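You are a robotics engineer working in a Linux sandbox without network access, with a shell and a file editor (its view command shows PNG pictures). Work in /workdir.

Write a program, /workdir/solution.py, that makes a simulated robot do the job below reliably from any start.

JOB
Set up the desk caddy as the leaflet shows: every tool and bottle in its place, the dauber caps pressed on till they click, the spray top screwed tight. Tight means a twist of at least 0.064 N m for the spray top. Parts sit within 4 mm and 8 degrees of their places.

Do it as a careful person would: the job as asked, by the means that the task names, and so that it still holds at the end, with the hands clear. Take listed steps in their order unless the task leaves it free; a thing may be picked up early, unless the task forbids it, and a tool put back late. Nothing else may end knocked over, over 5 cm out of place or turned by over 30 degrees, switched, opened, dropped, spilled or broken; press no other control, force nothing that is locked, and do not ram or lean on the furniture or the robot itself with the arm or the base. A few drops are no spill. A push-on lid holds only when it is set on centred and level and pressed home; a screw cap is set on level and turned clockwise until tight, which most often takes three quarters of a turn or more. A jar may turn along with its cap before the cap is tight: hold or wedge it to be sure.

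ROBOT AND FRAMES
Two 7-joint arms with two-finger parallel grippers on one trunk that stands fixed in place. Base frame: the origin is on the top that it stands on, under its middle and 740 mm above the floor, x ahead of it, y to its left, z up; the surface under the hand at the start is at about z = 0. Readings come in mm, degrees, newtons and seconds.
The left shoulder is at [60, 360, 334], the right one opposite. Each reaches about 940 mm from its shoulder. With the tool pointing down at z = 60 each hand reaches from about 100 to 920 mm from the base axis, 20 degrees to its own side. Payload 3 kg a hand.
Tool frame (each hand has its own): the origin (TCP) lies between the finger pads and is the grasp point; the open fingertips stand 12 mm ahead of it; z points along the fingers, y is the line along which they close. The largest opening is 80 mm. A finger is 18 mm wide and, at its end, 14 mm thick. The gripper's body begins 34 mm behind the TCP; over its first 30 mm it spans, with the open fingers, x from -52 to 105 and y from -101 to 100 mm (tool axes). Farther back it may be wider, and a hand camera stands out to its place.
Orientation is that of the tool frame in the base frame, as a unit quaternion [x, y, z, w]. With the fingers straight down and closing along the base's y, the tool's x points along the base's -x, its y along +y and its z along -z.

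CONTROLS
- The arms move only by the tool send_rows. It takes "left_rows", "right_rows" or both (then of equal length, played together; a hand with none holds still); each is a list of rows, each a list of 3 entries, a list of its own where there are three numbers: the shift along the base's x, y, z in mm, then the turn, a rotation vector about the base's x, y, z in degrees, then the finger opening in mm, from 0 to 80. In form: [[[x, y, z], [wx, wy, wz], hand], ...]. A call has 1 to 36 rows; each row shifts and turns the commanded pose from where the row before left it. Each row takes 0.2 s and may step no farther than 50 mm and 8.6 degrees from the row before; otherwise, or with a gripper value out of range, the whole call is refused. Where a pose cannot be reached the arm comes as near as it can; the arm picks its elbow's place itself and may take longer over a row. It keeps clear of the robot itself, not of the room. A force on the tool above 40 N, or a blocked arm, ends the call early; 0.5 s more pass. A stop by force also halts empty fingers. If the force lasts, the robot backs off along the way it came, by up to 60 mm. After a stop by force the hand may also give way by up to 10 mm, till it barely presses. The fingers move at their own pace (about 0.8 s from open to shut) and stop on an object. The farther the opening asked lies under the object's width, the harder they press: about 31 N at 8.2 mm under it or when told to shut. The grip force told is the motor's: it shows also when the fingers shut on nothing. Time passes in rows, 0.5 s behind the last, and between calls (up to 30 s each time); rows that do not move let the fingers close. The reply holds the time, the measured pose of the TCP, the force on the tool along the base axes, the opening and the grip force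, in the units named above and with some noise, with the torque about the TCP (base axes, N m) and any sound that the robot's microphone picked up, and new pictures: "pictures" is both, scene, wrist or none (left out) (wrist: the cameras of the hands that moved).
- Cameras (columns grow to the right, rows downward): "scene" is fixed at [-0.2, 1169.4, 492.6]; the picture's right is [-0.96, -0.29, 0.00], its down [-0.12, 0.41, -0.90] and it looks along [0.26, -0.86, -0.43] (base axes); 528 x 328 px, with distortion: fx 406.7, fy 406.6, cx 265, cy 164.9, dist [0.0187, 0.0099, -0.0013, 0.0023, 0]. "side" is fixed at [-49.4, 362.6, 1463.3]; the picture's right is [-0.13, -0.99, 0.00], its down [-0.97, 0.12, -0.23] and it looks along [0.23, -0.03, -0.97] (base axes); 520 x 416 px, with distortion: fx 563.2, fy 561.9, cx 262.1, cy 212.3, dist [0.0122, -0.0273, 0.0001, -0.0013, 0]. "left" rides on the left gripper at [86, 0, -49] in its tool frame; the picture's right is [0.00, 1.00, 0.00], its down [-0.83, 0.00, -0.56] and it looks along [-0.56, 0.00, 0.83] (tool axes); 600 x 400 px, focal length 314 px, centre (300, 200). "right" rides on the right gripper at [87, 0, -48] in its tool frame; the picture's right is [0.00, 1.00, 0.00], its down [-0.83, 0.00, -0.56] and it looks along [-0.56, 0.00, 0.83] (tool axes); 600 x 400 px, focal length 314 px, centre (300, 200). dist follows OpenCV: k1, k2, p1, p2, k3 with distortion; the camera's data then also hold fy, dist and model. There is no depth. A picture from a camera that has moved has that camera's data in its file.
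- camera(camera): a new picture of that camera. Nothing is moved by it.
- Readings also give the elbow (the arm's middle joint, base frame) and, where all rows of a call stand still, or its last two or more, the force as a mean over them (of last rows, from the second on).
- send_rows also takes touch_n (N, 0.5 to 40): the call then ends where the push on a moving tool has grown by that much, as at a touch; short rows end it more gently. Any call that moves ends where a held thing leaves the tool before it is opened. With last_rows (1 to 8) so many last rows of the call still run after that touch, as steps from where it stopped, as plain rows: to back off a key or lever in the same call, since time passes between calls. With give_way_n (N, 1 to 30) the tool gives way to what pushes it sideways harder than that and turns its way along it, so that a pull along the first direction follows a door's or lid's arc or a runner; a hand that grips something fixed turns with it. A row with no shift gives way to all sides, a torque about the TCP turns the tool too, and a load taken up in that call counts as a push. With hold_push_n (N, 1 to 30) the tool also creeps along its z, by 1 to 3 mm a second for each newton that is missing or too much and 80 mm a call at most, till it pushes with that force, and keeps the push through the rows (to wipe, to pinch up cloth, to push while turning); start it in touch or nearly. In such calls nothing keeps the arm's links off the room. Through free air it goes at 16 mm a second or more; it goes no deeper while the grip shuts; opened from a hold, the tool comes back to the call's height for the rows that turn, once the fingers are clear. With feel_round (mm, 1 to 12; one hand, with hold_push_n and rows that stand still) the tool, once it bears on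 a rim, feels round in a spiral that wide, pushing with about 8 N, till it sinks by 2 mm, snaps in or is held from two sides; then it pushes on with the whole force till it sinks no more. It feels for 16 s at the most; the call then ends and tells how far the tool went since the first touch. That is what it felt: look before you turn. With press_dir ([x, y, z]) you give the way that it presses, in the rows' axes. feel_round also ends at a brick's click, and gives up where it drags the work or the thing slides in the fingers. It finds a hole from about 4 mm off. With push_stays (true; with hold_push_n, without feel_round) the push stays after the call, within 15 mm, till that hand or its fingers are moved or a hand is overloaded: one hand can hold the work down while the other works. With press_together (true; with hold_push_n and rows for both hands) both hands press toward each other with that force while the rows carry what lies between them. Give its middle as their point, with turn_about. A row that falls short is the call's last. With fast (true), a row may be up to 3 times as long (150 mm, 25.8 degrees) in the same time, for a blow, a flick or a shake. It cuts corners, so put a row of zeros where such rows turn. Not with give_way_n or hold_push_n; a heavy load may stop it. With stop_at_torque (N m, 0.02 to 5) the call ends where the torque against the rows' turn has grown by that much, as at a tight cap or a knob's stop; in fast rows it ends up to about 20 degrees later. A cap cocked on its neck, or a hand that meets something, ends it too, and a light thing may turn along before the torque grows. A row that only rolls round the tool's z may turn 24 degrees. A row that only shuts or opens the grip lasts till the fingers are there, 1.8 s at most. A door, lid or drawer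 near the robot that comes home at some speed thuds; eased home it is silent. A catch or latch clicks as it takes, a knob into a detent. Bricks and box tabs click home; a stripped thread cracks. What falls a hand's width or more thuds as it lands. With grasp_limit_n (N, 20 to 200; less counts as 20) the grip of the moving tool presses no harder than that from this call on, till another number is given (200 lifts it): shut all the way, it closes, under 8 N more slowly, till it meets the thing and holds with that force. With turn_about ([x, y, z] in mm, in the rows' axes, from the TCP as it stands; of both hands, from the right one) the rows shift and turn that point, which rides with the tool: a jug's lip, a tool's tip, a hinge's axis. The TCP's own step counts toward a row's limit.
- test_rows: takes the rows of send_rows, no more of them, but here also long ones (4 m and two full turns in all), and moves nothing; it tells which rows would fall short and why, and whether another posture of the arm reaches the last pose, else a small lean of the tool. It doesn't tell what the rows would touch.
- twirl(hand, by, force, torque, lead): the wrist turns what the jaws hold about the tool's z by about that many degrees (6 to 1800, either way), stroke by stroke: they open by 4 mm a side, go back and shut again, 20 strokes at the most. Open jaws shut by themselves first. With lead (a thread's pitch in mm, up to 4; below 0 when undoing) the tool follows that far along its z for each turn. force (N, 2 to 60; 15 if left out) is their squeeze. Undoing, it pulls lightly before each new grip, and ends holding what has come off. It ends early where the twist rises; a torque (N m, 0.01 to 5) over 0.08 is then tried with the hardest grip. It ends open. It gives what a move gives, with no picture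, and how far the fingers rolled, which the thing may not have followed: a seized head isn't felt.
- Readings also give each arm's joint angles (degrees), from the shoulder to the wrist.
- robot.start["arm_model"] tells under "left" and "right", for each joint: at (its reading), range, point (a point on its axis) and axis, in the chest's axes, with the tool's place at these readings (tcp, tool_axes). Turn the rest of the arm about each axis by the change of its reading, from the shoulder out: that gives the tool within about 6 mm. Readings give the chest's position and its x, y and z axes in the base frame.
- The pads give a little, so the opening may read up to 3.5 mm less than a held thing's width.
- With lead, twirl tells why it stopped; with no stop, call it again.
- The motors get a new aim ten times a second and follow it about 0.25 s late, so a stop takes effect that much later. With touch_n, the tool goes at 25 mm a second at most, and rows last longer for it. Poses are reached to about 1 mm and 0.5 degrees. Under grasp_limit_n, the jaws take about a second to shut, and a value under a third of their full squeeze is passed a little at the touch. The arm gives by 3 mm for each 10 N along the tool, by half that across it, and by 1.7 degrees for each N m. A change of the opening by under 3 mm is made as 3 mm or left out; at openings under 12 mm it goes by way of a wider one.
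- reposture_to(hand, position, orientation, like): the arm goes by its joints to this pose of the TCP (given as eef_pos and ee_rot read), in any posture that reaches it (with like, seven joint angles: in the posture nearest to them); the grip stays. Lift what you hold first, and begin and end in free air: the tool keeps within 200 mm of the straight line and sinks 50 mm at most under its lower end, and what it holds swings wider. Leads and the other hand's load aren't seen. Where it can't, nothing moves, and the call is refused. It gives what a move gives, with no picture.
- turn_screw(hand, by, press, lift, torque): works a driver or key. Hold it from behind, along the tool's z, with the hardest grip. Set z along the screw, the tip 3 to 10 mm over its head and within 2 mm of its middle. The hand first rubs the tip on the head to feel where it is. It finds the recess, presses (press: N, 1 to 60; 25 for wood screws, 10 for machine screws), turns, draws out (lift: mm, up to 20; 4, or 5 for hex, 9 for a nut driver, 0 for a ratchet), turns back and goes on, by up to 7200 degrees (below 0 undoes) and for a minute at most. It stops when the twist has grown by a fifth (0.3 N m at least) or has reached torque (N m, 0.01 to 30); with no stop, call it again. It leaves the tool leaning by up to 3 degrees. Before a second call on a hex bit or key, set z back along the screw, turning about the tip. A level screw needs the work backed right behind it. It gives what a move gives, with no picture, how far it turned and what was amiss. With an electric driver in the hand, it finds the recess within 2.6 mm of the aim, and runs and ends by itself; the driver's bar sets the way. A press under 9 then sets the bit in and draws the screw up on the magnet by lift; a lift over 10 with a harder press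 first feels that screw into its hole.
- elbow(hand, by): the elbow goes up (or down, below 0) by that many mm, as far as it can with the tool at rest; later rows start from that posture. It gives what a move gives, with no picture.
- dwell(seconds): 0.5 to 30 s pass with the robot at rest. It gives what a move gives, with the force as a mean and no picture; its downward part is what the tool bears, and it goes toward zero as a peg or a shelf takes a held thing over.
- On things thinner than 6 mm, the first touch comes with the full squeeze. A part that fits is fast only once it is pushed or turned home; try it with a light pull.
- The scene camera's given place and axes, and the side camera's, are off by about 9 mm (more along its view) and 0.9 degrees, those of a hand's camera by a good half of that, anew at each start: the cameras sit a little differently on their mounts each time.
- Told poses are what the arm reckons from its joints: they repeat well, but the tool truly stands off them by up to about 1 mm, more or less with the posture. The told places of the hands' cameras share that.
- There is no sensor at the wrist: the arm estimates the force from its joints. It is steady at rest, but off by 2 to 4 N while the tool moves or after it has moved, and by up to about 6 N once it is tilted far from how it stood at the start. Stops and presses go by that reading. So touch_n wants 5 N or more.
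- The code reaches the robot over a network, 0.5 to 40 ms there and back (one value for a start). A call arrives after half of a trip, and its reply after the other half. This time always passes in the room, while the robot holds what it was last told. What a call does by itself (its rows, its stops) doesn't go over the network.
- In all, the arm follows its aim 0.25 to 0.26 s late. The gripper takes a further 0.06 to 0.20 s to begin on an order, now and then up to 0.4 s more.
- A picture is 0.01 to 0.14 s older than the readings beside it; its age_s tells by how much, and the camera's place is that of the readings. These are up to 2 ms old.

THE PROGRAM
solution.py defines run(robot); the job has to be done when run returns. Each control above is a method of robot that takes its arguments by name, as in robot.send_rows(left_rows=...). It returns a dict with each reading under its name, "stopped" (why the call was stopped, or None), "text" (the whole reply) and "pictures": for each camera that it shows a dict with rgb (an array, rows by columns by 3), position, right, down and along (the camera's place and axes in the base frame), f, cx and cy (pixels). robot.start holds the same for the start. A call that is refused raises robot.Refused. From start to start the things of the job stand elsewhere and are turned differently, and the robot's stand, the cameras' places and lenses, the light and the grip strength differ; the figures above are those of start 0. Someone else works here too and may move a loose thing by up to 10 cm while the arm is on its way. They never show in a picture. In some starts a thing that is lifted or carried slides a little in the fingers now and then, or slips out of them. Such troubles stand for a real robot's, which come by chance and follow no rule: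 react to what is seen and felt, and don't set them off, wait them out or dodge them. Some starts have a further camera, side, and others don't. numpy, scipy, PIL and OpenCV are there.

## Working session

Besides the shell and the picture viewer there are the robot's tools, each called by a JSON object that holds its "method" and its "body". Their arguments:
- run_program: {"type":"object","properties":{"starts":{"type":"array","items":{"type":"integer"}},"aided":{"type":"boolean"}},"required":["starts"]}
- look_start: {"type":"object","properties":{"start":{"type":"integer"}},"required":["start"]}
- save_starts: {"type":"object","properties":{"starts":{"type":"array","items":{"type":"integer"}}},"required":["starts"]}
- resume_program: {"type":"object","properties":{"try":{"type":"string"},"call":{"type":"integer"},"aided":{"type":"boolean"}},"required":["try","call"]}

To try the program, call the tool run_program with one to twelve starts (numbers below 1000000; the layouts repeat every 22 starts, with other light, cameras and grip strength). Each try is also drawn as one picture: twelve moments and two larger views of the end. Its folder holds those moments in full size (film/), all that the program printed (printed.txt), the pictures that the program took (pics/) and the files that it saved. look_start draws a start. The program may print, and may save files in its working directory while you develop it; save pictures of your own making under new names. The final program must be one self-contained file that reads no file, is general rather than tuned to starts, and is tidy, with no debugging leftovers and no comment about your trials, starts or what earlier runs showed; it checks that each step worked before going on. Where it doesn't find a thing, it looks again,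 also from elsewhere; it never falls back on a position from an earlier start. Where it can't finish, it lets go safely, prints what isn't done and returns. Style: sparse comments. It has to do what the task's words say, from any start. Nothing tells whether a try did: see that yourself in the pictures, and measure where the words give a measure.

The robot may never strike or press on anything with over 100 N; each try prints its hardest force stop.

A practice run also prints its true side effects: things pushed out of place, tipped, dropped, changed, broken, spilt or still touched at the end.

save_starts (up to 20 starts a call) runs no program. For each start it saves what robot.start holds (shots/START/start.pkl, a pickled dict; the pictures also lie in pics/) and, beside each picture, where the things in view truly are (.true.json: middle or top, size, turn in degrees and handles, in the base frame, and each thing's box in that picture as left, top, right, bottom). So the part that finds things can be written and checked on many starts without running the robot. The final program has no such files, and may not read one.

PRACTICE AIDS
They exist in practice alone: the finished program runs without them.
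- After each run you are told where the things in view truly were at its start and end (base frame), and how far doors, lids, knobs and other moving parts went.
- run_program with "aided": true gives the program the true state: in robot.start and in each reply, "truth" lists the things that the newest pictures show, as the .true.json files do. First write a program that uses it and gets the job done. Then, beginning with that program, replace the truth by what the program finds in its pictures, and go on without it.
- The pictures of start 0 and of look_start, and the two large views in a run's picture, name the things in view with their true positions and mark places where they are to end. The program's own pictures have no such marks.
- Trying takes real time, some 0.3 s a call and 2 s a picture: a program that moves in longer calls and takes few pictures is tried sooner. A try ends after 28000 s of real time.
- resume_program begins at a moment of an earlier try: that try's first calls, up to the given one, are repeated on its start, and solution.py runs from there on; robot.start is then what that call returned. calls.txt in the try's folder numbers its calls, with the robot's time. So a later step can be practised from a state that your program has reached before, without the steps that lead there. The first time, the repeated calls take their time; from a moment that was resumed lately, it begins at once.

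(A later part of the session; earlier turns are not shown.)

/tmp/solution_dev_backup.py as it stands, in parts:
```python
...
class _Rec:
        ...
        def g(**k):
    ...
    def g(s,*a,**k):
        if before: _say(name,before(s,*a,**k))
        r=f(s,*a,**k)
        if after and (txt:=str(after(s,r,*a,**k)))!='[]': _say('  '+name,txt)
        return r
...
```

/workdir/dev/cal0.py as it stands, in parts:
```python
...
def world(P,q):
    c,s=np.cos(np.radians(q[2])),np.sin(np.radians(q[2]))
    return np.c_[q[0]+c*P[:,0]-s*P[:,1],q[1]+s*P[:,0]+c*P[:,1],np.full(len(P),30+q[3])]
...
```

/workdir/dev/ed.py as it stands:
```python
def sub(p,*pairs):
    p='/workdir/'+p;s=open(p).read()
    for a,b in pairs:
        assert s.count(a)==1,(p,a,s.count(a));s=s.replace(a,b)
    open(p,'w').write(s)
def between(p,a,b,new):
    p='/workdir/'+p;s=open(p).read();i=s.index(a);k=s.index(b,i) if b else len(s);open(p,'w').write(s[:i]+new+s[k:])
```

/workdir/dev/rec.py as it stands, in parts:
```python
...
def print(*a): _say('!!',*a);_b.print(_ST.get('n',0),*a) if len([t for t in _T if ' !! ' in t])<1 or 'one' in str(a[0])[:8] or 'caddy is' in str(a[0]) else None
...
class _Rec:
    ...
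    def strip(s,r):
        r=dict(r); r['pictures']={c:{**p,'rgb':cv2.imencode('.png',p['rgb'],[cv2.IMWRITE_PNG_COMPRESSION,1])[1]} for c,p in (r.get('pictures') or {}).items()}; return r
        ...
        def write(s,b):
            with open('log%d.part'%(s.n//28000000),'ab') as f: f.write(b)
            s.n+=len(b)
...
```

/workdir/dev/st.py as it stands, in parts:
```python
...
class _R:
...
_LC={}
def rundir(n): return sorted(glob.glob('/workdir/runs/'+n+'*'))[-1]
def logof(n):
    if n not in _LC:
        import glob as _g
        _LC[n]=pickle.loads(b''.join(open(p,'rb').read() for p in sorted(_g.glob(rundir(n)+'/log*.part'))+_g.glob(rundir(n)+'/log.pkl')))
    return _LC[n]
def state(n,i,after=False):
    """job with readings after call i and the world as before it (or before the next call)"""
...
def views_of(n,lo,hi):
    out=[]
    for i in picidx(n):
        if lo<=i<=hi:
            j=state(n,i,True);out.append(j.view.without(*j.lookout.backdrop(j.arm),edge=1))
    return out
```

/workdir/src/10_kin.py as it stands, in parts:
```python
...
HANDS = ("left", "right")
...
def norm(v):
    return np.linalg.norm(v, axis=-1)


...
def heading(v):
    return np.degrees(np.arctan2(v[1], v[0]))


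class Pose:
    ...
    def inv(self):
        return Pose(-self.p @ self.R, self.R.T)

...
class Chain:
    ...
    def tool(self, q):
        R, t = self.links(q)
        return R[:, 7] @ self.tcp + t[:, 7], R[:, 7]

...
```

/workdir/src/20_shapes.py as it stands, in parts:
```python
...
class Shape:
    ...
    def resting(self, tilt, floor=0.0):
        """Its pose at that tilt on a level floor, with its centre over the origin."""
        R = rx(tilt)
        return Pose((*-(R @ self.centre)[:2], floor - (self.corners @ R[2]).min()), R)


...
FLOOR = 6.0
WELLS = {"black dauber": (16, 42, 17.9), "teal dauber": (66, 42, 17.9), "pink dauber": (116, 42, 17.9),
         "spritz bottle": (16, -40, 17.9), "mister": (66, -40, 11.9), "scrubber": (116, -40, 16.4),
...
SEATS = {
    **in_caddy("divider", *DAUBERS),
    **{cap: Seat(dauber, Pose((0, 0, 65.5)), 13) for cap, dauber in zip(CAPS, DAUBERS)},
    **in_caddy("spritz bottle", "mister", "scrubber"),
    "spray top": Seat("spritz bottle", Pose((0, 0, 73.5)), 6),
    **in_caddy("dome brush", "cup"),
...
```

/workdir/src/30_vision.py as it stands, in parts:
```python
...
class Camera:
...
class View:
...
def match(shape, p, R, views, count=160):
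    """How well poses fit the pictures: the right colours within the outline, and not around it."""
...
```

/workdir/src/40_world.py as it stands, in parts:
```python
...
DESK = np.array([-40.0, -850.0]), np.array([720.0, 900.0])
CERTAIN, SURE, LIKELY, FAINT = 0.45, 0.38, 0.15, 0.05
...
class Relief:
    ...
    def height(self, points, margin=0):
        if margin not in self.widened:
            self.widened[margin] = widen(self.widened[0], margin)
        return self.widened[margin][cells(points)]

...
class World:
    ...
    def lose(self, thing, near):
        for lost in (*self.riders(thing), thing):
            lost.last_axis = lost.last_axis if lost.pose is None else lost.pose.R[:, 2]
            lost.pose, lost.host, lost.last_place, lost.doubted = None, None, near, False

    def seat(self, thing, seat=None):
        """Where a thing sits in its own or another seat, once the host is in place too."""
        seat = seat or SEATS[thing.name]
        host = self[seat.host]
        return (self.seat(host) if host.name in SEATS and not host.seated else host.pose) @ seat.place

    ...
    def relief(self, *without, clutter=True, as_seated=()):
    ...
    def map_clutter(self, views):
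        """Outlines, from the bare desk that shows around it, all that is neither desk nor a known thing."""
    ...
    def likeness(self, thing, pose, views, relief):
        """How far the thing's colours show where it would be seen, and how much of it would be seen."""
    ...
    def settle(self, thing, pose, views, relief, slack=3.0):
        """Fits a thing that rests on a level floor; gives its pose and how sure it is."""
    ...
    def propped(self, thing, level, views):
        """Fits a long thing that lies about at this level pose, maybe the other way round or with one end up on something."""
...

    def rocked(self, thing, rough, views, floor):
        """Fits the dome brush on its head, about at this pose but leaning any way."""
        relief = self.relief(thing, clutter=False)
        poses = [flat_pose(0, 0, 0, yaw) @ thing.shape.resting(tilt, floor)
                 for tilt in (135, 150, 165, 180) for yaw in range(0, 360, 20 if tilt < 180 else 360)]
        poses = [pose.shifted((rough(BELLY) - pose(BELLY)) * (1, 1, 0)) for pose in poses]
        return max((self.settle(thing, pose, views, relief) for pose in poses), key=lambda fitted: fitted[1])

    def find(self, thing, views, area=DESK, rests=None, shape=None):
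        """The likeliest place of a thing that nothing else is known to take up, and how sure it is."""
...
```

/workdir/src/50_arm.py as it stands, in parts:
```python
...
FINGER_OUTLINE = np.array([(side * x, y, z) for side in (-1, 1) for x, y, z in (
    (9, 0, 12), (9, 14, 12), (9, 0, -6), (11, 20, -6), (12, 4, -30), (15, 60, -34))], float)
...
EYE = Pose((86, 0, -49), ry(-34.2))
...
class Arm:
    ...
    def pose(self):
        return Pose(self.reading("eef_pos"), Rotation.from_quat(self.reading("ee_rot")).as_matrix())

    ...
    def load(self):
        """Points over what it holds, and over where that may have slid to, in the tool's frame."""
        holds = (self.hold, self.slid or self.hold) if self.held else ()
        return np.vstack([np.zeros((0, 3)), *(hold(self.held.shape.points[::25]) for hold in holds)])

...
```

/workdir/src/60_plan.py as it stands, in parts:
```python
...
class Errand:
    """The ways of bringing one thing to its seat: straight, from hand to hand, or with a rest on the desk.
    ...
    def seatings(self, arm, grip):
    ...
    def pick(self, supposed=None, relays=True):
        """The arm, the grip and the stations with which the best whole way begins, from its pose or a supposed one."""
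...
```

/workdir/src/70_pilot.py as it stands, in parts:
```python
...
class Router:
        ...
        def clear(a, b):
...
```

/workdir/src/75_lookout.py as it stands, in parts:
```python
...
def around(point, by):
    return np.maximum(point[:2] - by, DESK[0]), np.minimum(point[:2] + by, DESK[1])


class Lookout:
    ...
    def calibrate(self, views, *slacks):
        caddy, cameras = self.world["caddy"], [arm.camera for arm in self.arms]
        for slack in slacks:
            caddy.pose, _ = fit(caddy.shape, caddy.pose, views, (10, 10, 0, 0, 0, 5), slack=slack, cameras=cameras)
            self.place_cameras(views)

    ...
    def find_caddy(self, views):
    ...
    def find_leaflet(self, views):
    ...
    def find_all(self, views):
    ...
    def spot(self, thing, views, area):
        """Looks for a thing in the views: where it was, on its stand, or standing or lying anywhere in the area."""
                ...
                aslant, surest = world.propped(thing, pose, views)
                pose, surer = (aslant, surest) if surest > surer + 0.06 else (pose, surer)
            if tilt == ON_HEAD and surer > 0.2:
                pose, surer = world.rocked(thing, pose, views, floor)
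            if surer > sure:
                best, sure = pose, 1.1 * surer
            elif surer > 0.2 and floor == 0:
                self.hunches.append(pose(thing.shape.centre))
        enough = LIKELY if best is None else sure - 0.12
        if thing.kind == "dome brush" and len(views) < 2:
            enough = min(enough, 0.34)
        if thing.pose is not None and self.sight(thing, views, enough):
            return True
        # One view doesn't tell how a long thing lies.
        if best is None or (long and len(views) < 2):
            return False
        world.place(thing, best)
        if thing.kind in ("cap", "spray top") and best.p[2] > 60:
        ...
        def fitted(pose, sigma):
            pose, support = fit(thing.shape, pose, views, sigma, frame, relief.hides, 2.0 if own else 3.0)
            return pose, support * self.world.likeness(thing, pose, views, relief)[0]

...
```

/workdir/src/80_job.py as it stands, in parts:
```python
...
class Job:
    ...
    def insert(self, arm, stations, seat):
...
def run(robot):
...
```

```bash
cd /workdir && export OMP_NUM_THREADS=1 && cat > dev/fin.py <<'E'
"""offline world from the pictures of a final-build run"""
from st import *
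import json,st
def pic(run,name):
    d=rundir(run)+'/pics/'+name;c=json.load(open(d+'.json'));c['rgb']=cv2.imread(d+'.png')[...,::-1].copy();return c
def names(run,lo,hi):
    N=[f.split('/')[-1][:-4] for f in glob.glob(rundir(run)+'/pics/*.png')]
    return sorted([n for n in N if lo<=int(n.split('_')[0])<=hi and n.split('_')[1] in HANDS],key=lambda n:int(n.split('_')[0]))
def fview(j,run,name,width=80):
    arm=next(a for a in j.arms if a.name==name.split('_')[1]);c=pic(run,name)
    told=Pose(c['position'],Rotation.from_matrix(np.array([c['right'],c['down'],c['along']]).T).as_matrix());tool=told@EYE.inv()
    v=View(c,arm.camera,[tool((FINGER_OUTLINE+(0,width/2,0))*(1,s,1)) for s in (-1,1)]);v.tool=tool;v.name=name;return v
def fjob(run,nsurvey,nclose):
    r=st._R();r.start=logof('054_start613')[0];st._LC.clear();j=Job(r);lo=j.lookout
    V=[fview(j,run,n) for n in names(run,1,nsurvey)]
    lo.find_caddy(V);lo.find_leaflet(V);j.world.map_clutter(V)
    V+=[fview(j,run,n) for n in names(run,nsurvey+1,nclose)];lo.calibrate(V,3,1.5);lo.calibrate(V,3,1.5);lo.find_all(V)
    return j
E
cat > dev/t_lean.py <<'E'
from fin import *
R='056_start647';j=fjob(R,46,90);W=j.world
print({k:np.round(t.pose.p) for k,t in W.things.items() if t.pose is not None})
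W['divider'].pose=W.seat(W['divider']);W['divider'].host=W['caddy']
t=W['black dauber'];W.lose(t,np.array([350,90.,100]))
for N in (['146_right','149_right'],['146_right','149_right','153_right'],['205_left','208_left'],['215_left','219_left']):
    V=[fview(j,R,n) for n in N];rel=W.relief(t,clutter=False)
    for fl,tilt in [(0,0),(0,90),(14,90),(0,30),(0,60),(0,120),(0,150),(30,60),(6,30)]:
        t0=time.time();p,s=W.find(t,V,around(np.array([350,90.]),240),[t.shape.resting(tilt,fl)]);t1=time.time()
        o=f'{N} f{fl} t{tilt}: {s:.2f} {t1-t0:.1f}s'
        if s>0.1 and tilt:
            q,u=W.propped(t,p,V);o+=f' {np.round(p(t.shape.centre))} -> {u:.2f} {np.round(q(t.shape.centre))} t{q.tilt():.0f} y{heading(q.R[:,2]):.0f} low {q(t.shape.corners)[:,2].min():.1f} {time.time()-t1:.1f}s'
        print(o,flush=True)
E
time python dev/t_lean.py
```

```text
{'caddy': array([322., 238.,  -0.]), 'leaflet': array([537., 119.,   0.]), 'holder': array([463.,  83.,  -0.]), 'divider': array([464.,  83.,   4.]), 'first cap': array([181., -96.,   0.])}
['146_right', '149_right'] f0 t0: 0.16 0.2s
['146_right', '149_right'] f0 t90: 0.25 0.4s [358.  58.  17.] -> 0.28 [357.  60.  22.] t81 y108 low 0.0 0.8s
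['146_right', '149_right'] f14 t90: 0.24 0.4s [359.  64.  31.] -> 0.37 [360.  59.  29.] t69 y92 low 0.0 0.8s
['146_right', '149_right'] f0 t30: 0.32 0.4s [359.  74.  41.] -> 0.40 [359.  66.  39.] t52 y90 low 2.5 0.9s
['146_right', '149_right'] f0 t60: 0.41 0.4s [360.  62.  33.] -> 0.44 [361.  60.  35.] t63 y91 low 3.1 0.9s
['146_right', '149_right'] f0 t120: 0.31 0.4s [457. 230.  28.] -> 0.34 [442. 227.  33.] t133 y19 low 0.0 0.7s
['146_right', '149_right'] f0 t150: 0.32 0.4s [359.  51.  38.] -> 0.35 [362.  49.  37.] t146 y-97 low 0.0 0.7s
['146_right', '149_right'] f30 t60: 0.24 0.4s [345.  67.  63.] -> 0.37 [354.  66.  48.] t49 y103 low 10.7 1.0s
['146_right', '149_right'] f6 t30: 0.28 0.3s [359.  75.  47.] -> 0.38 [359.  69.  39.] t43 y89 low 0.0 0.9s
['146_right', '149_right', '153_right'] f0 t0: 0.13 0.4s
['146_right', '149_right', '153_right'] f0 t90: 0.35 0.7s [535. 279.  17.] -> 0.26 [532. 275.  27.] t117 y65 low 0.0 1.0s
['146_right', '149_right', '153_right'] f14 t90: 0.32 0.6s [527. 133.  31.] -> 0.27 [523. 143.  29.] t108 y67 low 5.6 1.2s
['146_right', '149_right', '153_right'] f0 t30: 0.31 0.8s [358.  75.  41.] -> 0.31 [359.  70.  41.] t43 y89 low 2.6 1.3s
['146_right', '149_right', '153_right'] f0 t60: 0.32 0.8s [359.  62.  33.] -> 0.36 [361.  61.  35.] t62 y91 low 3.1 1.2s
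['146_right', '149_right', '153_right'] f0 t120: 0.32 0.5s [521. 241.  28.] -> 0.30 [522. 255.  36.] t121 y78 low 7.5 0.9s
['146_right', '149_right', '153_right'] f0 t150: 0.24 0.6s [511.  96.  38.] -> 0.27 [517.  96.  41.] t136 y69 low 6.9 1.0s
['146_right', '149_right', '153_right'] f30 t60: 0.23 0.6s [344.  67.  63.] -> 0.32 [353.  67.  50.] t50 y105 low 12.9 1.3s
['146_right', '149_right', '153_right'] f6 t30: 0.29 0.5s [356.  72.  47.] -> 0.34 [359.  66.  39.] t52 y90 low 2.8 1.4s
['205_left', '208_left'] f0 t0: 0.23 0.2s
['205_left', '208_left'] f0 t90: 0.25 0.4s [ 525. -103.   17.] -> 0.21 [ 530. -101.   23.] t105 y-30 low 0.0 0.6s
['205_left', '208_left'] f14 t90: 0.18 0.3s [244. 240.  31.] -> 0.24 [253. 241.  26.] t111 y-179 low 1.3 0.7s
['205_left', '208_left'] f0 t30: 0.18 0.5s [518.  26.  41.] -> 0.31 [525.  25.  40.] t39 y-53 low 0.0 0.9s
['205_left', '208_left'] f0 t60: 0.25 0.4s [ 418. -151.   33.] -> 0.21 [ 417. -153.   35.] t56 y74 low 0.0 0.6s
['205_left', '208_left'] f0 t120: 0.37 0.3s [227. 245.  28.] -> 0.35 [226. 246.  30.] t126 y159 low 0.0 0.5s
['205_left', '208_left'] f0 t150: 0.30 0.4s [518.  25.  38.] -> 0.31 [531.   6.  37.] t148 y-62 low 0.0 0.7s
['205_left', '208_left'] f30 t60: 0.16 0.4s [358.  64.  63.] -> 0.21 [358.  60.  67.] t57 y86 low 32.4 0.9s
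['205_left', '208_left'] f6 t30: 0.13 0.2s [361.  74.  47.] -> 0.19 [355.  62.  59.] t46 y94 low 20.8 0.9s
['215_left', '219_left'] f0 t0: 0.22 0.3s
['215_left', '219_left'] f0 t90: 0.39 0.5s [506. 273.  17.] -> 0.59 [505. 277.  26.] t115 y85 low 0.0 0.6s
['215_left', '219_left'] f14 t90: 0.26 0.4s [515. 144.  31.] -> 0.31 [515. 146.  25.] t104 y81 low 2.5 0.8s
['215_left', '219_left'] f0 t30: 0.29 0.5s [341.  63.  41.] -> 0.35 [340.  53.  55.] t52 y92 low 19.1 0.9s
['215_left', '219_left'] f0 t60: 0.31 0.5s [178.  67.  33.] -> 0.29 [178.  67.  33.] t59 y-33 low 0.0 0.7s
['215_left', '219_left'] f0 t120: 0.46 0.4s [502. 260.  28.] -> 0.57 [504. 263.  31.] t117 y85 low 5.0 0.7s
['215_left', '219_left'] f0 t150: 0.23 0.5s [356. -47.  38.] -> 0.28 [360. -48.  45.] t148 y169 low 7.8 1.2s
['215_left', '219_left'] f30 t60: 0.17 0.4s [342.  73.  63.] -> 0.34 [341.  56.  56.] t45 y93 low 17.5 0.9s
['215_left', '219_left'] f6 t30: 0.22 0.3s [333.  65.  47.] -> 0.25 [340.  66.  49.] t18 y69 low 7.2 1.0s
real	2m36.074s
user	2m33.672s
sys	0m0.853s
```

{"method": "save_starts", "body": {"starts": [647]}}

```text
shots/647: start.pkl, pics/000_scene.true.json, pics/000_right.true.json, pics/000_left.true.json, pics/000_side.true.json
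```

```bash
cd /workdir && export OMP_NUM_THREADS=1 && python - <<'E'
import re
s=open('dev/fin.py').read()
s=s.replace("tool=told@EYE.inv()","tool=told@j.eyes[arm.name].inv()")
s=s.replace("r.start=logof('054_start613')[0];st._LC.clear();j=Job(r);lo=j.lookout",
"r.start=pickle.load(open('/workdir/shots/%s/start.pkl'%run.split('start')[1],'rb'));j=Job(r);lo=j.lookout\n    j.eyes={a.name:a.pose.inv()@View(r.start['pictures'][a.name],Camera()).told for a in j.arms}")
open('dev/fin.py','w').write(s)
E
ls shots/647; time python dev/t_lean.py
```

```text
pics
start.pkl
{'caddy': array([308., 230.,  -0.]), 'leaflet': array([516., 113.,   1.]), 'rack': array([393., 518.,   0.]), 'holder': array([442.,  63.,   0.]), 'divider': array([442.,  63.,   4.]), 'black dauber': array([340.,  32.,   0.]), 'teal dauber': array([453., -81.,   0.]), 'pink dauber': array([ 151., -168.,    0.]), 'first cap': array([ 223., -132.,    0.]), 'second cap': array([168., -96.,   0.]), 'third cap': array([355., -45.,   0.]), 'spritz bottle': array([155., 120.,   0.]), 'mister': array([254.,  22.,   0.]), 'scrubber': array([297., -69.,   0.]), 'spray top': array([143., -25.,  15.]), 'dome brush': array([449., 230.,   0.]), 'cup': array([598., 477.,   0.]), 'glue pen': array([411., 580.,  20.]), 'detail brush': array([494., 554.,  19.]), 'mop brush': array([324., 605.,  20.]), 'creaser': array([452., 568.,  16.]), 'ruler': array([368., 594.,  16.])}
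['146_right', '149_right'] f0 t0: 0.09 0.2s
['146_right', '149_right'] f0 t90: 0.32 0.5s [346.  48.  17.] -> 0.38 [347.  62.  29.] t70 y91 low 0.0 0.9s
['146_right', '149_right'] f14 t90: 0.25 0.4s [344.  57.  31.] -> 0.30 [345.  60.  26.] t74 y101 low 0.0 1.0s
['146_right', '149_right'] f0 t30: 0.33 0.5s [346.  74.  41.] -> 0.48 [344.  62.  36.] t51 y84 low 0.0 1.2s
['146_right', '149_right'] f0 t60: 0.56 0.5s [348.  60.  33.] -> 0.64 [347.  60.  35.] t57 y90 low 0.3 1.1s
['146_right', '149_right'] f0 t120: 0.28 0.5s [348.  47.  28.] -> 0.34 [349.  48.  33.] t134 y-98 low 0.0 1.0s
['146_right', '149_right'] f0 t150: 0.38 0.4s [347.  47.  38.] -> 0.39 [348.  48.  35.] t139 y-94 low 0.0 0.9s
['146_right', '149_right'] f30 t60: 0.29 0.4s [351.  62.  63.] -> 0.61 [347.  60.  35.] t57 y90 low 1.0 0.8s
['146_right', '149_right'] f6 t30: 0.33 0.4s [347.  71.  47.] -> 0.44 [346.  64.  38.] t46 y90 low 0.0 0.7s
['146_right', '149_right', '153_right'] f0 t0: 0.19 0.3s
['146_right', '149_right', '153_right'] f0 t90: 0.29 0.6s [342.  55.  17.] -> 0.31 [342.  63.  25.] t82 y102 low 2.5 1.2s
['146_right', '149_right', '153_right'] f14 t90: 0.30 0.6s [345.  56.  31.] -> 0.43 [346.  61.  32.] t64 y93 low 0.9 1.3s
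['146_right', '149_right', '153_right'] f0 t30: 0.30 0.7s [346.  74.  41.] -> 0.47 [347.  62.  37.] t51 y89 low 0.0 1.3s
['146_right', '149_right', '153_right'] f0 t60: 0.56 0.6s [347.  59.  33.] -> 0.61 [347.  60.  34.] t57 y89 low 0.0 1.1s
['146_right', '149_right', '153_right'] f0 t120: 0.33 0.4s [348.  45.  28.] -> 0.37 [347.  47.  29.] t124 y-90 low 0.0 0.9s
['146_right', '149_right', '153_right'] f0 t150: 0.37 0.5s [349.  46.  38.] -> 0.38 [348.  48.  35.] t140 y-94 low 0.0 1.0s
['146_right', '149_right', '153_right'] f30 t60: 0.24 0.6s [352.  62.  63.] -> 0.56 [347.  60.  35.] t57 y89 low 0.1 1.3s
['146_right', '149_right', '153_right'] f6 t30: 0.28 0.6s [347.  71.  47.] -> 0.43 [345.  63.  37.] t49 y84 low 0.0 1.4s
['205_left', '208_left'] f0 t0: 0.15 0.2s
['205_left', '208_left'] f0 t90: 0.33 0.5s [346.  54.  17.] -> 0.49 [347.  60.  33.] t62 y91 low 0.0 1.0s
['205_left', '208_left'] f14 t90: 0.22 0.4s [347.  65.  31.] -> 0.51 [347.  60.  33.] t61 y91 low 0.0 0.9s
['205_left', '208_left'] f0 t30: 0.24 0.5s [356.  73.  41.] -> 0.37 [356.  63.  36.] t51 y104 low 0.0 0.9s
['205_left', '208_left'] f0 t60: 0.57 0.4s [347.  59.  33.] -> 0.61 [348.  59.  34.] t57 y90 low 0.0 0.9s
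['205_left', '208_left'] f0 t120: 0.28 0.3s [111. 284.  28.] -> 0.25 [107. 285.  29.] t118 y159 low 2.5 0.6s
['205_left', '208_left'] f0 t150: 0.33 0.4s [348.  51.  38.] -> 0.32 [348.  47.  35.] t139 y-93 low 0.0 0.8s
['205_left', '208_left'] f30 t60: 0.17 0.4s [358.  74.  63.] -> 0.22 [360.  77.  59.] t49 y59 low 21.7 0.9s
['205_left', '208_left'] f6 t30: 0.22 0.4s [346.  70.  47.] -> 0.56 [348.  60.  34.] t57 y90 low 0.0 0.9s
['215_left', '219_left'] f0 t0: 0.18 0.2s
['215_left', '219_left'] f0 t90: 0.27 0.4s [341.  56.  17.] -> 0.30 [340.  61.  19.] t94 y108 low 0.0 0.7s
['215_left', '219_left'] f14 t90: 0.26 0.3s [342.  74.  31.] -> 0.55 [347.  60.  33.] t60 y90 low 0.0 0.8s
['215_left', '219_left'] f0 t30: 0.30 0.5s [347.  72.  41.] -> 0.42 [346.  62.  37.] t51 y86 low 0.0 0.9s
['215_left', '219_left'] f0 t60: 0.58 0.5s [347.  60.  33.] -> 0.59 [347.  60.  34.] t58 y90 low 0.0 0.8s
['215_left', '219_left'] f0 t120: 0.29 0.3s [136. 280.  28.] -> 0.33 [133. 285.  25.] t112 y130 low 0.0 0.6s
['215_left', '219_left'] f0 t150: 0.22 0.4s [341.  61.  38.] -> 0.24 [344.  57.  39.] t155 y155 low 0.0 0.7s
['215_left', '219_left'] f30 t60: 0.23 0.4s [349.  66.  63.] -> 0.31 [347.  66.  52.] t54 y91 low 16.6 0.9s
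['215_left', '219_left'] f6 t30: 0.27 0.4s [347.  75.  47.] -> 0.32 [348.  71.  45.] t40 y87 low 5.5 0.8s
real	1m52.311s
user	1m48.977s
sys	0m1.211s
```

```bash
cd /workdir && export OMP_NUM_THREADS=1 && python - <<'E'
import sys; sys.path.insert(0,'dev')
from ed import *
sub('src/40_world.py',
('''    def rocked(self, thing, rough, views, floor):''','''    def leaning(self, thing, views, area):
        """The likeliest pose of a thing that neither stands nor lies but leans on something, and how sure it is."""
        relief, best = self.relief(thing), (None, 0.0)
        found = [self.find(thing, views, area, [thing.shape.resting(tilt, floor)])
                 for floor, tilt in product((0, FLOOR, 30), range(20, 161, 20))]
        for rough, sure in sorted(found, key=lambda fitted: -fitted[1])[:3]:
            if sure > 0.2:
                pose, sure = self.propped(thing, rough, views)
                points = pose(thing.shape.points[::5])
                upper = points[points[:, 2] > points[:, 2].min() + 6]
                aslant = min(abs(pose.tilt() - abs(tilt)) for tilt in thing.shape.rests) > 12
                if aslant and (relief.height(upper, 4) > upper[:, 2]).any() and sure > best[1]:
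                    best = pose, sure
        return best

    def rocked(self, thing, rough, views, floor):'''))
sub('src/75_lookout.py',
('''        enough = LIKELY if best is None else sure - 0.12
''','''        if thing.name in SEATS and thing.kind not in ("cup", "divider") and len(views) > 1 and sure < 0.55:
            pose, surer = world.leaning(thing, views, area)
            if surer > max(sure, 0.5):
                best, sure = pose, surer
            elif surer > 0.3:
                self.hunches.append(pose(thing.shape.centre))
        enough = LIKELY if best is None else sure - 0.12
'''))
E
cat > dev/t_lean2.py <<'E'
from fin import *
R='056_start647';j=fjob(R,46,90);W=j.world
W['divider'].pose=W.seat(W['divider']);W['divider'].host=W['caddy']
t=W['black dauber']
def gd(g): return f"p{np.round(g.pose.p)} L{np.degrees(np.arccos(-g.pose.R[2,2])):.0f} c{g.cost:.1f} w{g.width:.1f}"
for N in (['146_right','149_right'],['205_left','208_left'],['215_left','219_left'],names(R,162,196)):
    W.lose(t,np.array([350,90.,100]));V=[fview(j,R,n) for n in N];t0=time.time()
    f=j.lookout.spot(t,V,around(np.array([350,90.]),240) if len(N)<4 else DESK)
    print(N[0],f,f and (np.round(t.centre),round(t.pose.tilt())),len(j.lookout.hunches),f'{time.time()-t0:.0f}s',flush=True)
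    if f:
        e=Errand(j.planner,t,W.seat(t));p=e.pick()
        print('  ',p.cost,p.arm and (p.arm.name,gd(p.grip),len(e.seatings(p.arm,p.grip))),flush=True)
E
time python dev/t_lean2.py; grep -n dwell runs/056_start647/calls.txt
```

```text
146_right True (array([347.,  60.,  35.]), 57) 1 15s
   1.9260265220870543 ('right', 'p[ 0.  0. 55.] L15 c0.8 w33.9', 5)
205_left True (array([348.,  59.,  34.]), 57) 1 15s
   2.2585376318222017 ('right', 'p[ 0.  0. 63.] L15 c1.2 w33.9', 9)
215_left True (array([347.,  60.,  34.]), 58) 1 16s
   2.259087859144294 ('right', 'p[ 0.  0. 63.] L15 c1.2 w33.9', 9)
162_left True (array([348.,  60.,  34.]), 58) 1 98s
   2.258810151315231 ('right', 'p[ 0.  0. 63.] L15 c1.2 w33.9', 9)
116:116 247.0 s dwell
real	3m28.917s
user	3m24.308s
sys	0m1.335s
```

```bash
cd /workdir && export OMP_NUM_THREADS=1 && cat > dev/t_lean3.py <<'E'
"""every logged seek: what leaning() offers beside what was found"""
from st import *
import st,re
for d in sorted(glob.glob('/workdir/runs/05[0-4]_*')):
    n=d.split('/')[-1]
    if not glob.glob(d+'/log*') or not os.path.exists(d+'/trace.txt') or n=='053_start604': continue
    cur=None;count=0
    for l in open(d+'/trace.txt'):
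        m=re.match(r'(\d+) t\d+ seek (\D+?) *$',l)
        if m: cur=int(m[1]),m[2]
        m=re.match(r'(\d+) t\d+ +seek (.*)',l)
        if m and cur and m[2][0] in '[N' and count<3:
            lo,name=cur;hi=int(m[1]);cur=None
            if name not in SEATS or name in ('cup','divider'): continue
            V=views_of(n,lo+1,hi)[:3]
            if len(V)<2: continue
            j=state(n,hi,True);W=j.world;t=W[name]
            if t.pose is None: continue
            p0=t.pose;c=t.centre;s0=W.settle(t,p0,V,W.relief(t,clutter=False))[1];count+=1
            p,s=W.leaning(t,V,around(c,200))
            print(n[-3:],hi,name,len(V),f't{p0.tilt():.0f} {s0:.2f} | lean {s:.2f}',p and f't{p.tilt():.0f} d{norm(p(t.shape.centre)-c):.0f}','<<<' if s>0.5 else '',flush=True)
    st._LC.clear()
E
timeout 560 python dev/t_lean3.py
```

```text
472 490 second cap 2 t0 0.89 | lean 0.40 t156 d26 
476 256 second cap 2 t0 0.96 | lean 0.00 None 
477 127 teal dauber 2 t0 0.72 | lean 0.34 t123 d175 
477 275 third cap 2 t0 0.80 | lean 0.42 t158 d201 
479 214 first cap 2 t0 0.80 | lean 0.00 None 
479 668 dome brush 2 t0 0.68 | lean 0.00 None 
480 296 third cap 2 t0 0.81 | lean 0.00 None 
481 430 scrubber 2 t0 0.84 | lean 0.00 None 
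481 985 creaser 2 t90 0.77 | lean 0.50 t143 d214 <<<
482 370 spray top 2 t0 0.57 | lean 0.00 None 
483 208 second cap 2 t0 0.78 | lean 0.00 None 
483 510 scrubber 2 t90 0.71 | lean 0.52 t135 d188 <<<
483 1167 third cap 3 t90 0.00 | lean 0.00 None 
484 291 spritz bottle 2 t0 0.55 | lean 0.00 None 
484 345 spritz bottle 2 t0 0.59 | lean 0.37 t171 d6 
484 815 creaser 2 t90 0.62 | lean 0.60 t141 d207 <<<
488 760 mop brush 2 t90 0.53 | lean 0.00 None 
494 1163 creaser 2 t90 0.80 | lean 0.00 None 
494 1220 ruler 2 t90 0.77 | lean 0.00 None 
498 406 spray top 2 t105 0.57 | lean 0.00 None 
498 774 detail brush 2 t90 0.40 | lean 0.00 None 
501 227 first cap 2 t0 0.87 | lean 0.39 t171 d52 
501 276 third cap 2 t0 0.97 | lean 0.00 None 
501 1249 dome brush 2 t72 0.53 | lean 0.00 None 
502 254 third cap 2 t0 0.96 | lean 0.00 None 
502 340 scrubber 2 t90 0.80 | lean 0.00 None 
503 915 mop brush 2 t90 0.51 | lean 0.00 None 
503 925 mop brush 2 t90 0.45 | lean 0.00 None 
503 1001 mop brush 2 t0 0.16 | lean 0.30 t43 d167 
506 306 spritz bottle 2 t90 0.44 | lean 0.00 None 
506 375 scrubber 2 t0 0.73 | lean 0.00 None 
516 233 second cap 2 t0 0.92 | lean 0.46 t147 d20 
516 291 spritz bottle 2 t0 0.62 | lean 0.00 None 
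516 1053 ruler 2 t90 0.80 | lean 0.00 None 
545 459 spray top 2 t0 0.54 | lean 0.00 None 
547 587 dome brush 2 t0 0.77 | lean 0.00 None 
547 645 dome brush 2 t0 0.71 | lean 0.64 t17 d1 <<<
568 172 teal dauber 2 t0 0.69 | lean 0.28 t158 d160 
568 282 third cap 2 t0 0.90 | lean 0.67 t171 d206 <<<
572 180 first cap 2 t0 0.91 | lean 0.00 None 
572 1263 ruler 2 t90 0.83 | lean 0.00 None 
584 196 first cap 2 t0 0.90 | lean 0.00 None 
584 265 second cap 2 t0 0.85 | lean 0.16 t131 d126 
584 409 spray top 2 t0 0.65 | lean 0.00 None 
589 211 first cap 2 t0 0.83 | lean 0.62 t48 d229 <<<
589 289 spritz bottle 2 t0 0.64 | lean 0.52 t12 d4 <<<
589 299 spritz bottle 2 t0 0.59 | lean 0.44 t129 d25 
591 229 first cap 2 t0 0.67 | lean 0.00 None 
591 239 first cap 2 t180 0.93 | lean 0.00 None 
591 489 spray top 2 t105 0.51 | lean 0.00 None 
594 637 dome brush 2 t0 0.57 | lean 0.00 None 
594 647 dome brush 2 t0 0.69 | lean 0.00 None 
594 657 dome brush 2 t0 0.73 | lean 0.00 None 
608 355 mister 2 t90 0.71 | lean 0.37 t127 d265 
608 799 dome brush 2 t0 0.76 | lean 0.65 t15 d1 <<<
612 167 black dauber 2 t0 0.55 | lean 0.00 None 
612 183 black dauber 2 t0 0.70 | lean 0.00 None 
626 382 spray top 2 t0 0.61 | lean 0.00 None 
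626 1182 ruler 2 t0 0.24 | lean 0.00 None 
```

```bash
cd /workdir && export OMP_NUM_THREADS=1 && cat > dev/t_lean4.py <<'E'
from fin import *
import st,re
ims=[]
for n,hi,name in (('481',985,'creaser'),('483',510,'scrubber'),('484',815,'creaser'),('568',282,'third cap'),('589',211,'first cap'),('516',233,'second cap'),('589',299,'spritz bottle'),('477',275,'third cap')):
    n=glob.glob('/workdir/runs/05*_start'+n)[0].split('/')[-1]
    lo=max(int(l.split()[0]) for l in open('/workdir/runs/'+n+'/trace.txt') if l.strip().endswith('seek '+name) and int(l.split()[0])<hi)
    V=views_of(n,lo+1,hi)[:3];j=state(n,hi,True);W=j.world;t=W[name];c=t.centre
    p,s=W.leaning(t,V,around(c,200));rel=W.relief(t,clutter=False)
    print(n,name,f'{s:.2f}',p and [(round(W.settle(t,p,[v],rel,1.5)[1],2),round(W.likeness(t,p,[v],rel)[1],2)) for v in V],flush=True);st._LC.clear()
R='056_start647';j=fjob(R,46,90);W=j.world
W['divider'].pose=W.seat(W['divider']);W['divider'].host=W['caddy']
t=W['black dauber'];W.lose(t,np.array([350,90.,100]));rel=W.relief(t,clutter=False)
for N in (['146_right','149_right'],['205_left','208_left'],['215_left','219_left']):
    V=[fview(j,R,n) for n in N];p,s=W.leaning(t,V,around(np.array([350,90.]),240))
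    print(N,f'{s:.2f}',[(round(W.settle(t,p,[v],rel,1.5)[1],2),round(W.likeness(t,p,[v],rel)[1],2)) for v in V],flush=True)
E
timeout 560 python dev/t_lean4.py
```

```text
050_start481 creaser 0.49 [(np.float32(0.0), 0.0), (np.float64(0.46), 0.47)]
050_start483 scrubber 0.52 [(np.float32(0.0), 0.0), (np.float64(0.62), 0.34)]
051_start484 creaser 0.60 [(np.float64(0.31), 0.03), (np.float64(0.69), 0.47)]
052_start568 third cap 0.69 [(np.float32(0.0), 0.0), (np.float64(0.93), 0.1)]
053_start589 first cap 0.46 [(np.float64(0.51), 0.22), (np.float64(0.35), 0.13)]
051_start516 second cap 0.00 None
053_start589 spritz bottle 0.35 [(np.float64(0.29), 0.1), (np.float64(0.19), 0.12)]
050_start477 third cap 0.00 None
['146_right', '149_right'] 0.64 [(np.float64(0.71), 0.39), (np.float64(0.69), 0.41)]
['205_left', '208_left'] 0.61 [(np.float64(0.68), 0.39), (np.float64(0.64), 0.39)]
['215_left', '219_left'] 0.60 [(np.float64(0.63), 0.38), (np.float64(0.65), 0.33)]
```

```bash
cd /workdir && cmp solution.py runs/056_start647/solution.py && echo "solution.py = build that ran in 056" && diff -rq src dev/good054; grep -n "leaning" src/*.py
```

```text
solution.py = build that ran in 056
Files src/40_world.py and dev/good054/40_world.py differ
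Files src/75_lookout.py and dev/good054/75_lookout.py differ
src/40_world.py:264:    def leaning(self, thing, views, area):
src/40_world.py:280:        """Fits the dome brush on its head, about at this pose but leaning any way."""
src/75_lookout.py:177:            pose, surer = world.leaning(thing, views, area)
```

```bash
cd /workdir; ls; diff -r src dev/good054 | head -120; cmp solution.py runs/056_start647/solution.py && echo same
```

```text
__pycache__
dev
pics
runs
shots
solution.py
src
start0
view
diff -r src/40_world.py dev/good054/40_world.py
264,278d263
<     def leaning(self, thing, views, area):
<         """The likeliest pose of a thing that neither stands nor lies but leans on something, and how sure it is."""
<         relief, best = self.relief(thing), (None, 0.0)
<         found = [self.find(thing, views, area, [thing.shape.resting(tilt, floor)])
<                  for floor, tilt in product((0, FLOOR, 30), range(20, 161, 20))]
<         for rough, sure in sorted(found, key=lambda fitted: -fitted[1])[:3]:
<             if sure > 0.2:
<                 pose, sure = self.propped(thing, rough, views)
<                 points = pose(thing.shape.points[::5])
<                 upper = points[points[:, 2] > points[:, 2].min() + 6]
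<                 aslant = min(abs(pose.tilt() - abs(tilt)) for tilt in thing.shape.rests) > 12
<                 if aslant and (relief.height(upper, 4) > upper[:, 2]).any() and sure > best[1]:
<                     best = pose, sure
<         return best
< 
diff -r src/75_lookout.py dev/good054/75_lookout.py
176,181d175
<         if thing.name in SEATS and thing.kind not in ("cup", "divider") and len(views) > 1 and sure < 0.55:
<             pose, surer = world.leaning(thing, views, area)
<             if surer > max(sure, 0.5):
<                 best, sure = pose, surer
<             elif surer > 0.3:
<                 self.hunches.append(pose(thing.shape.centre))
same
```

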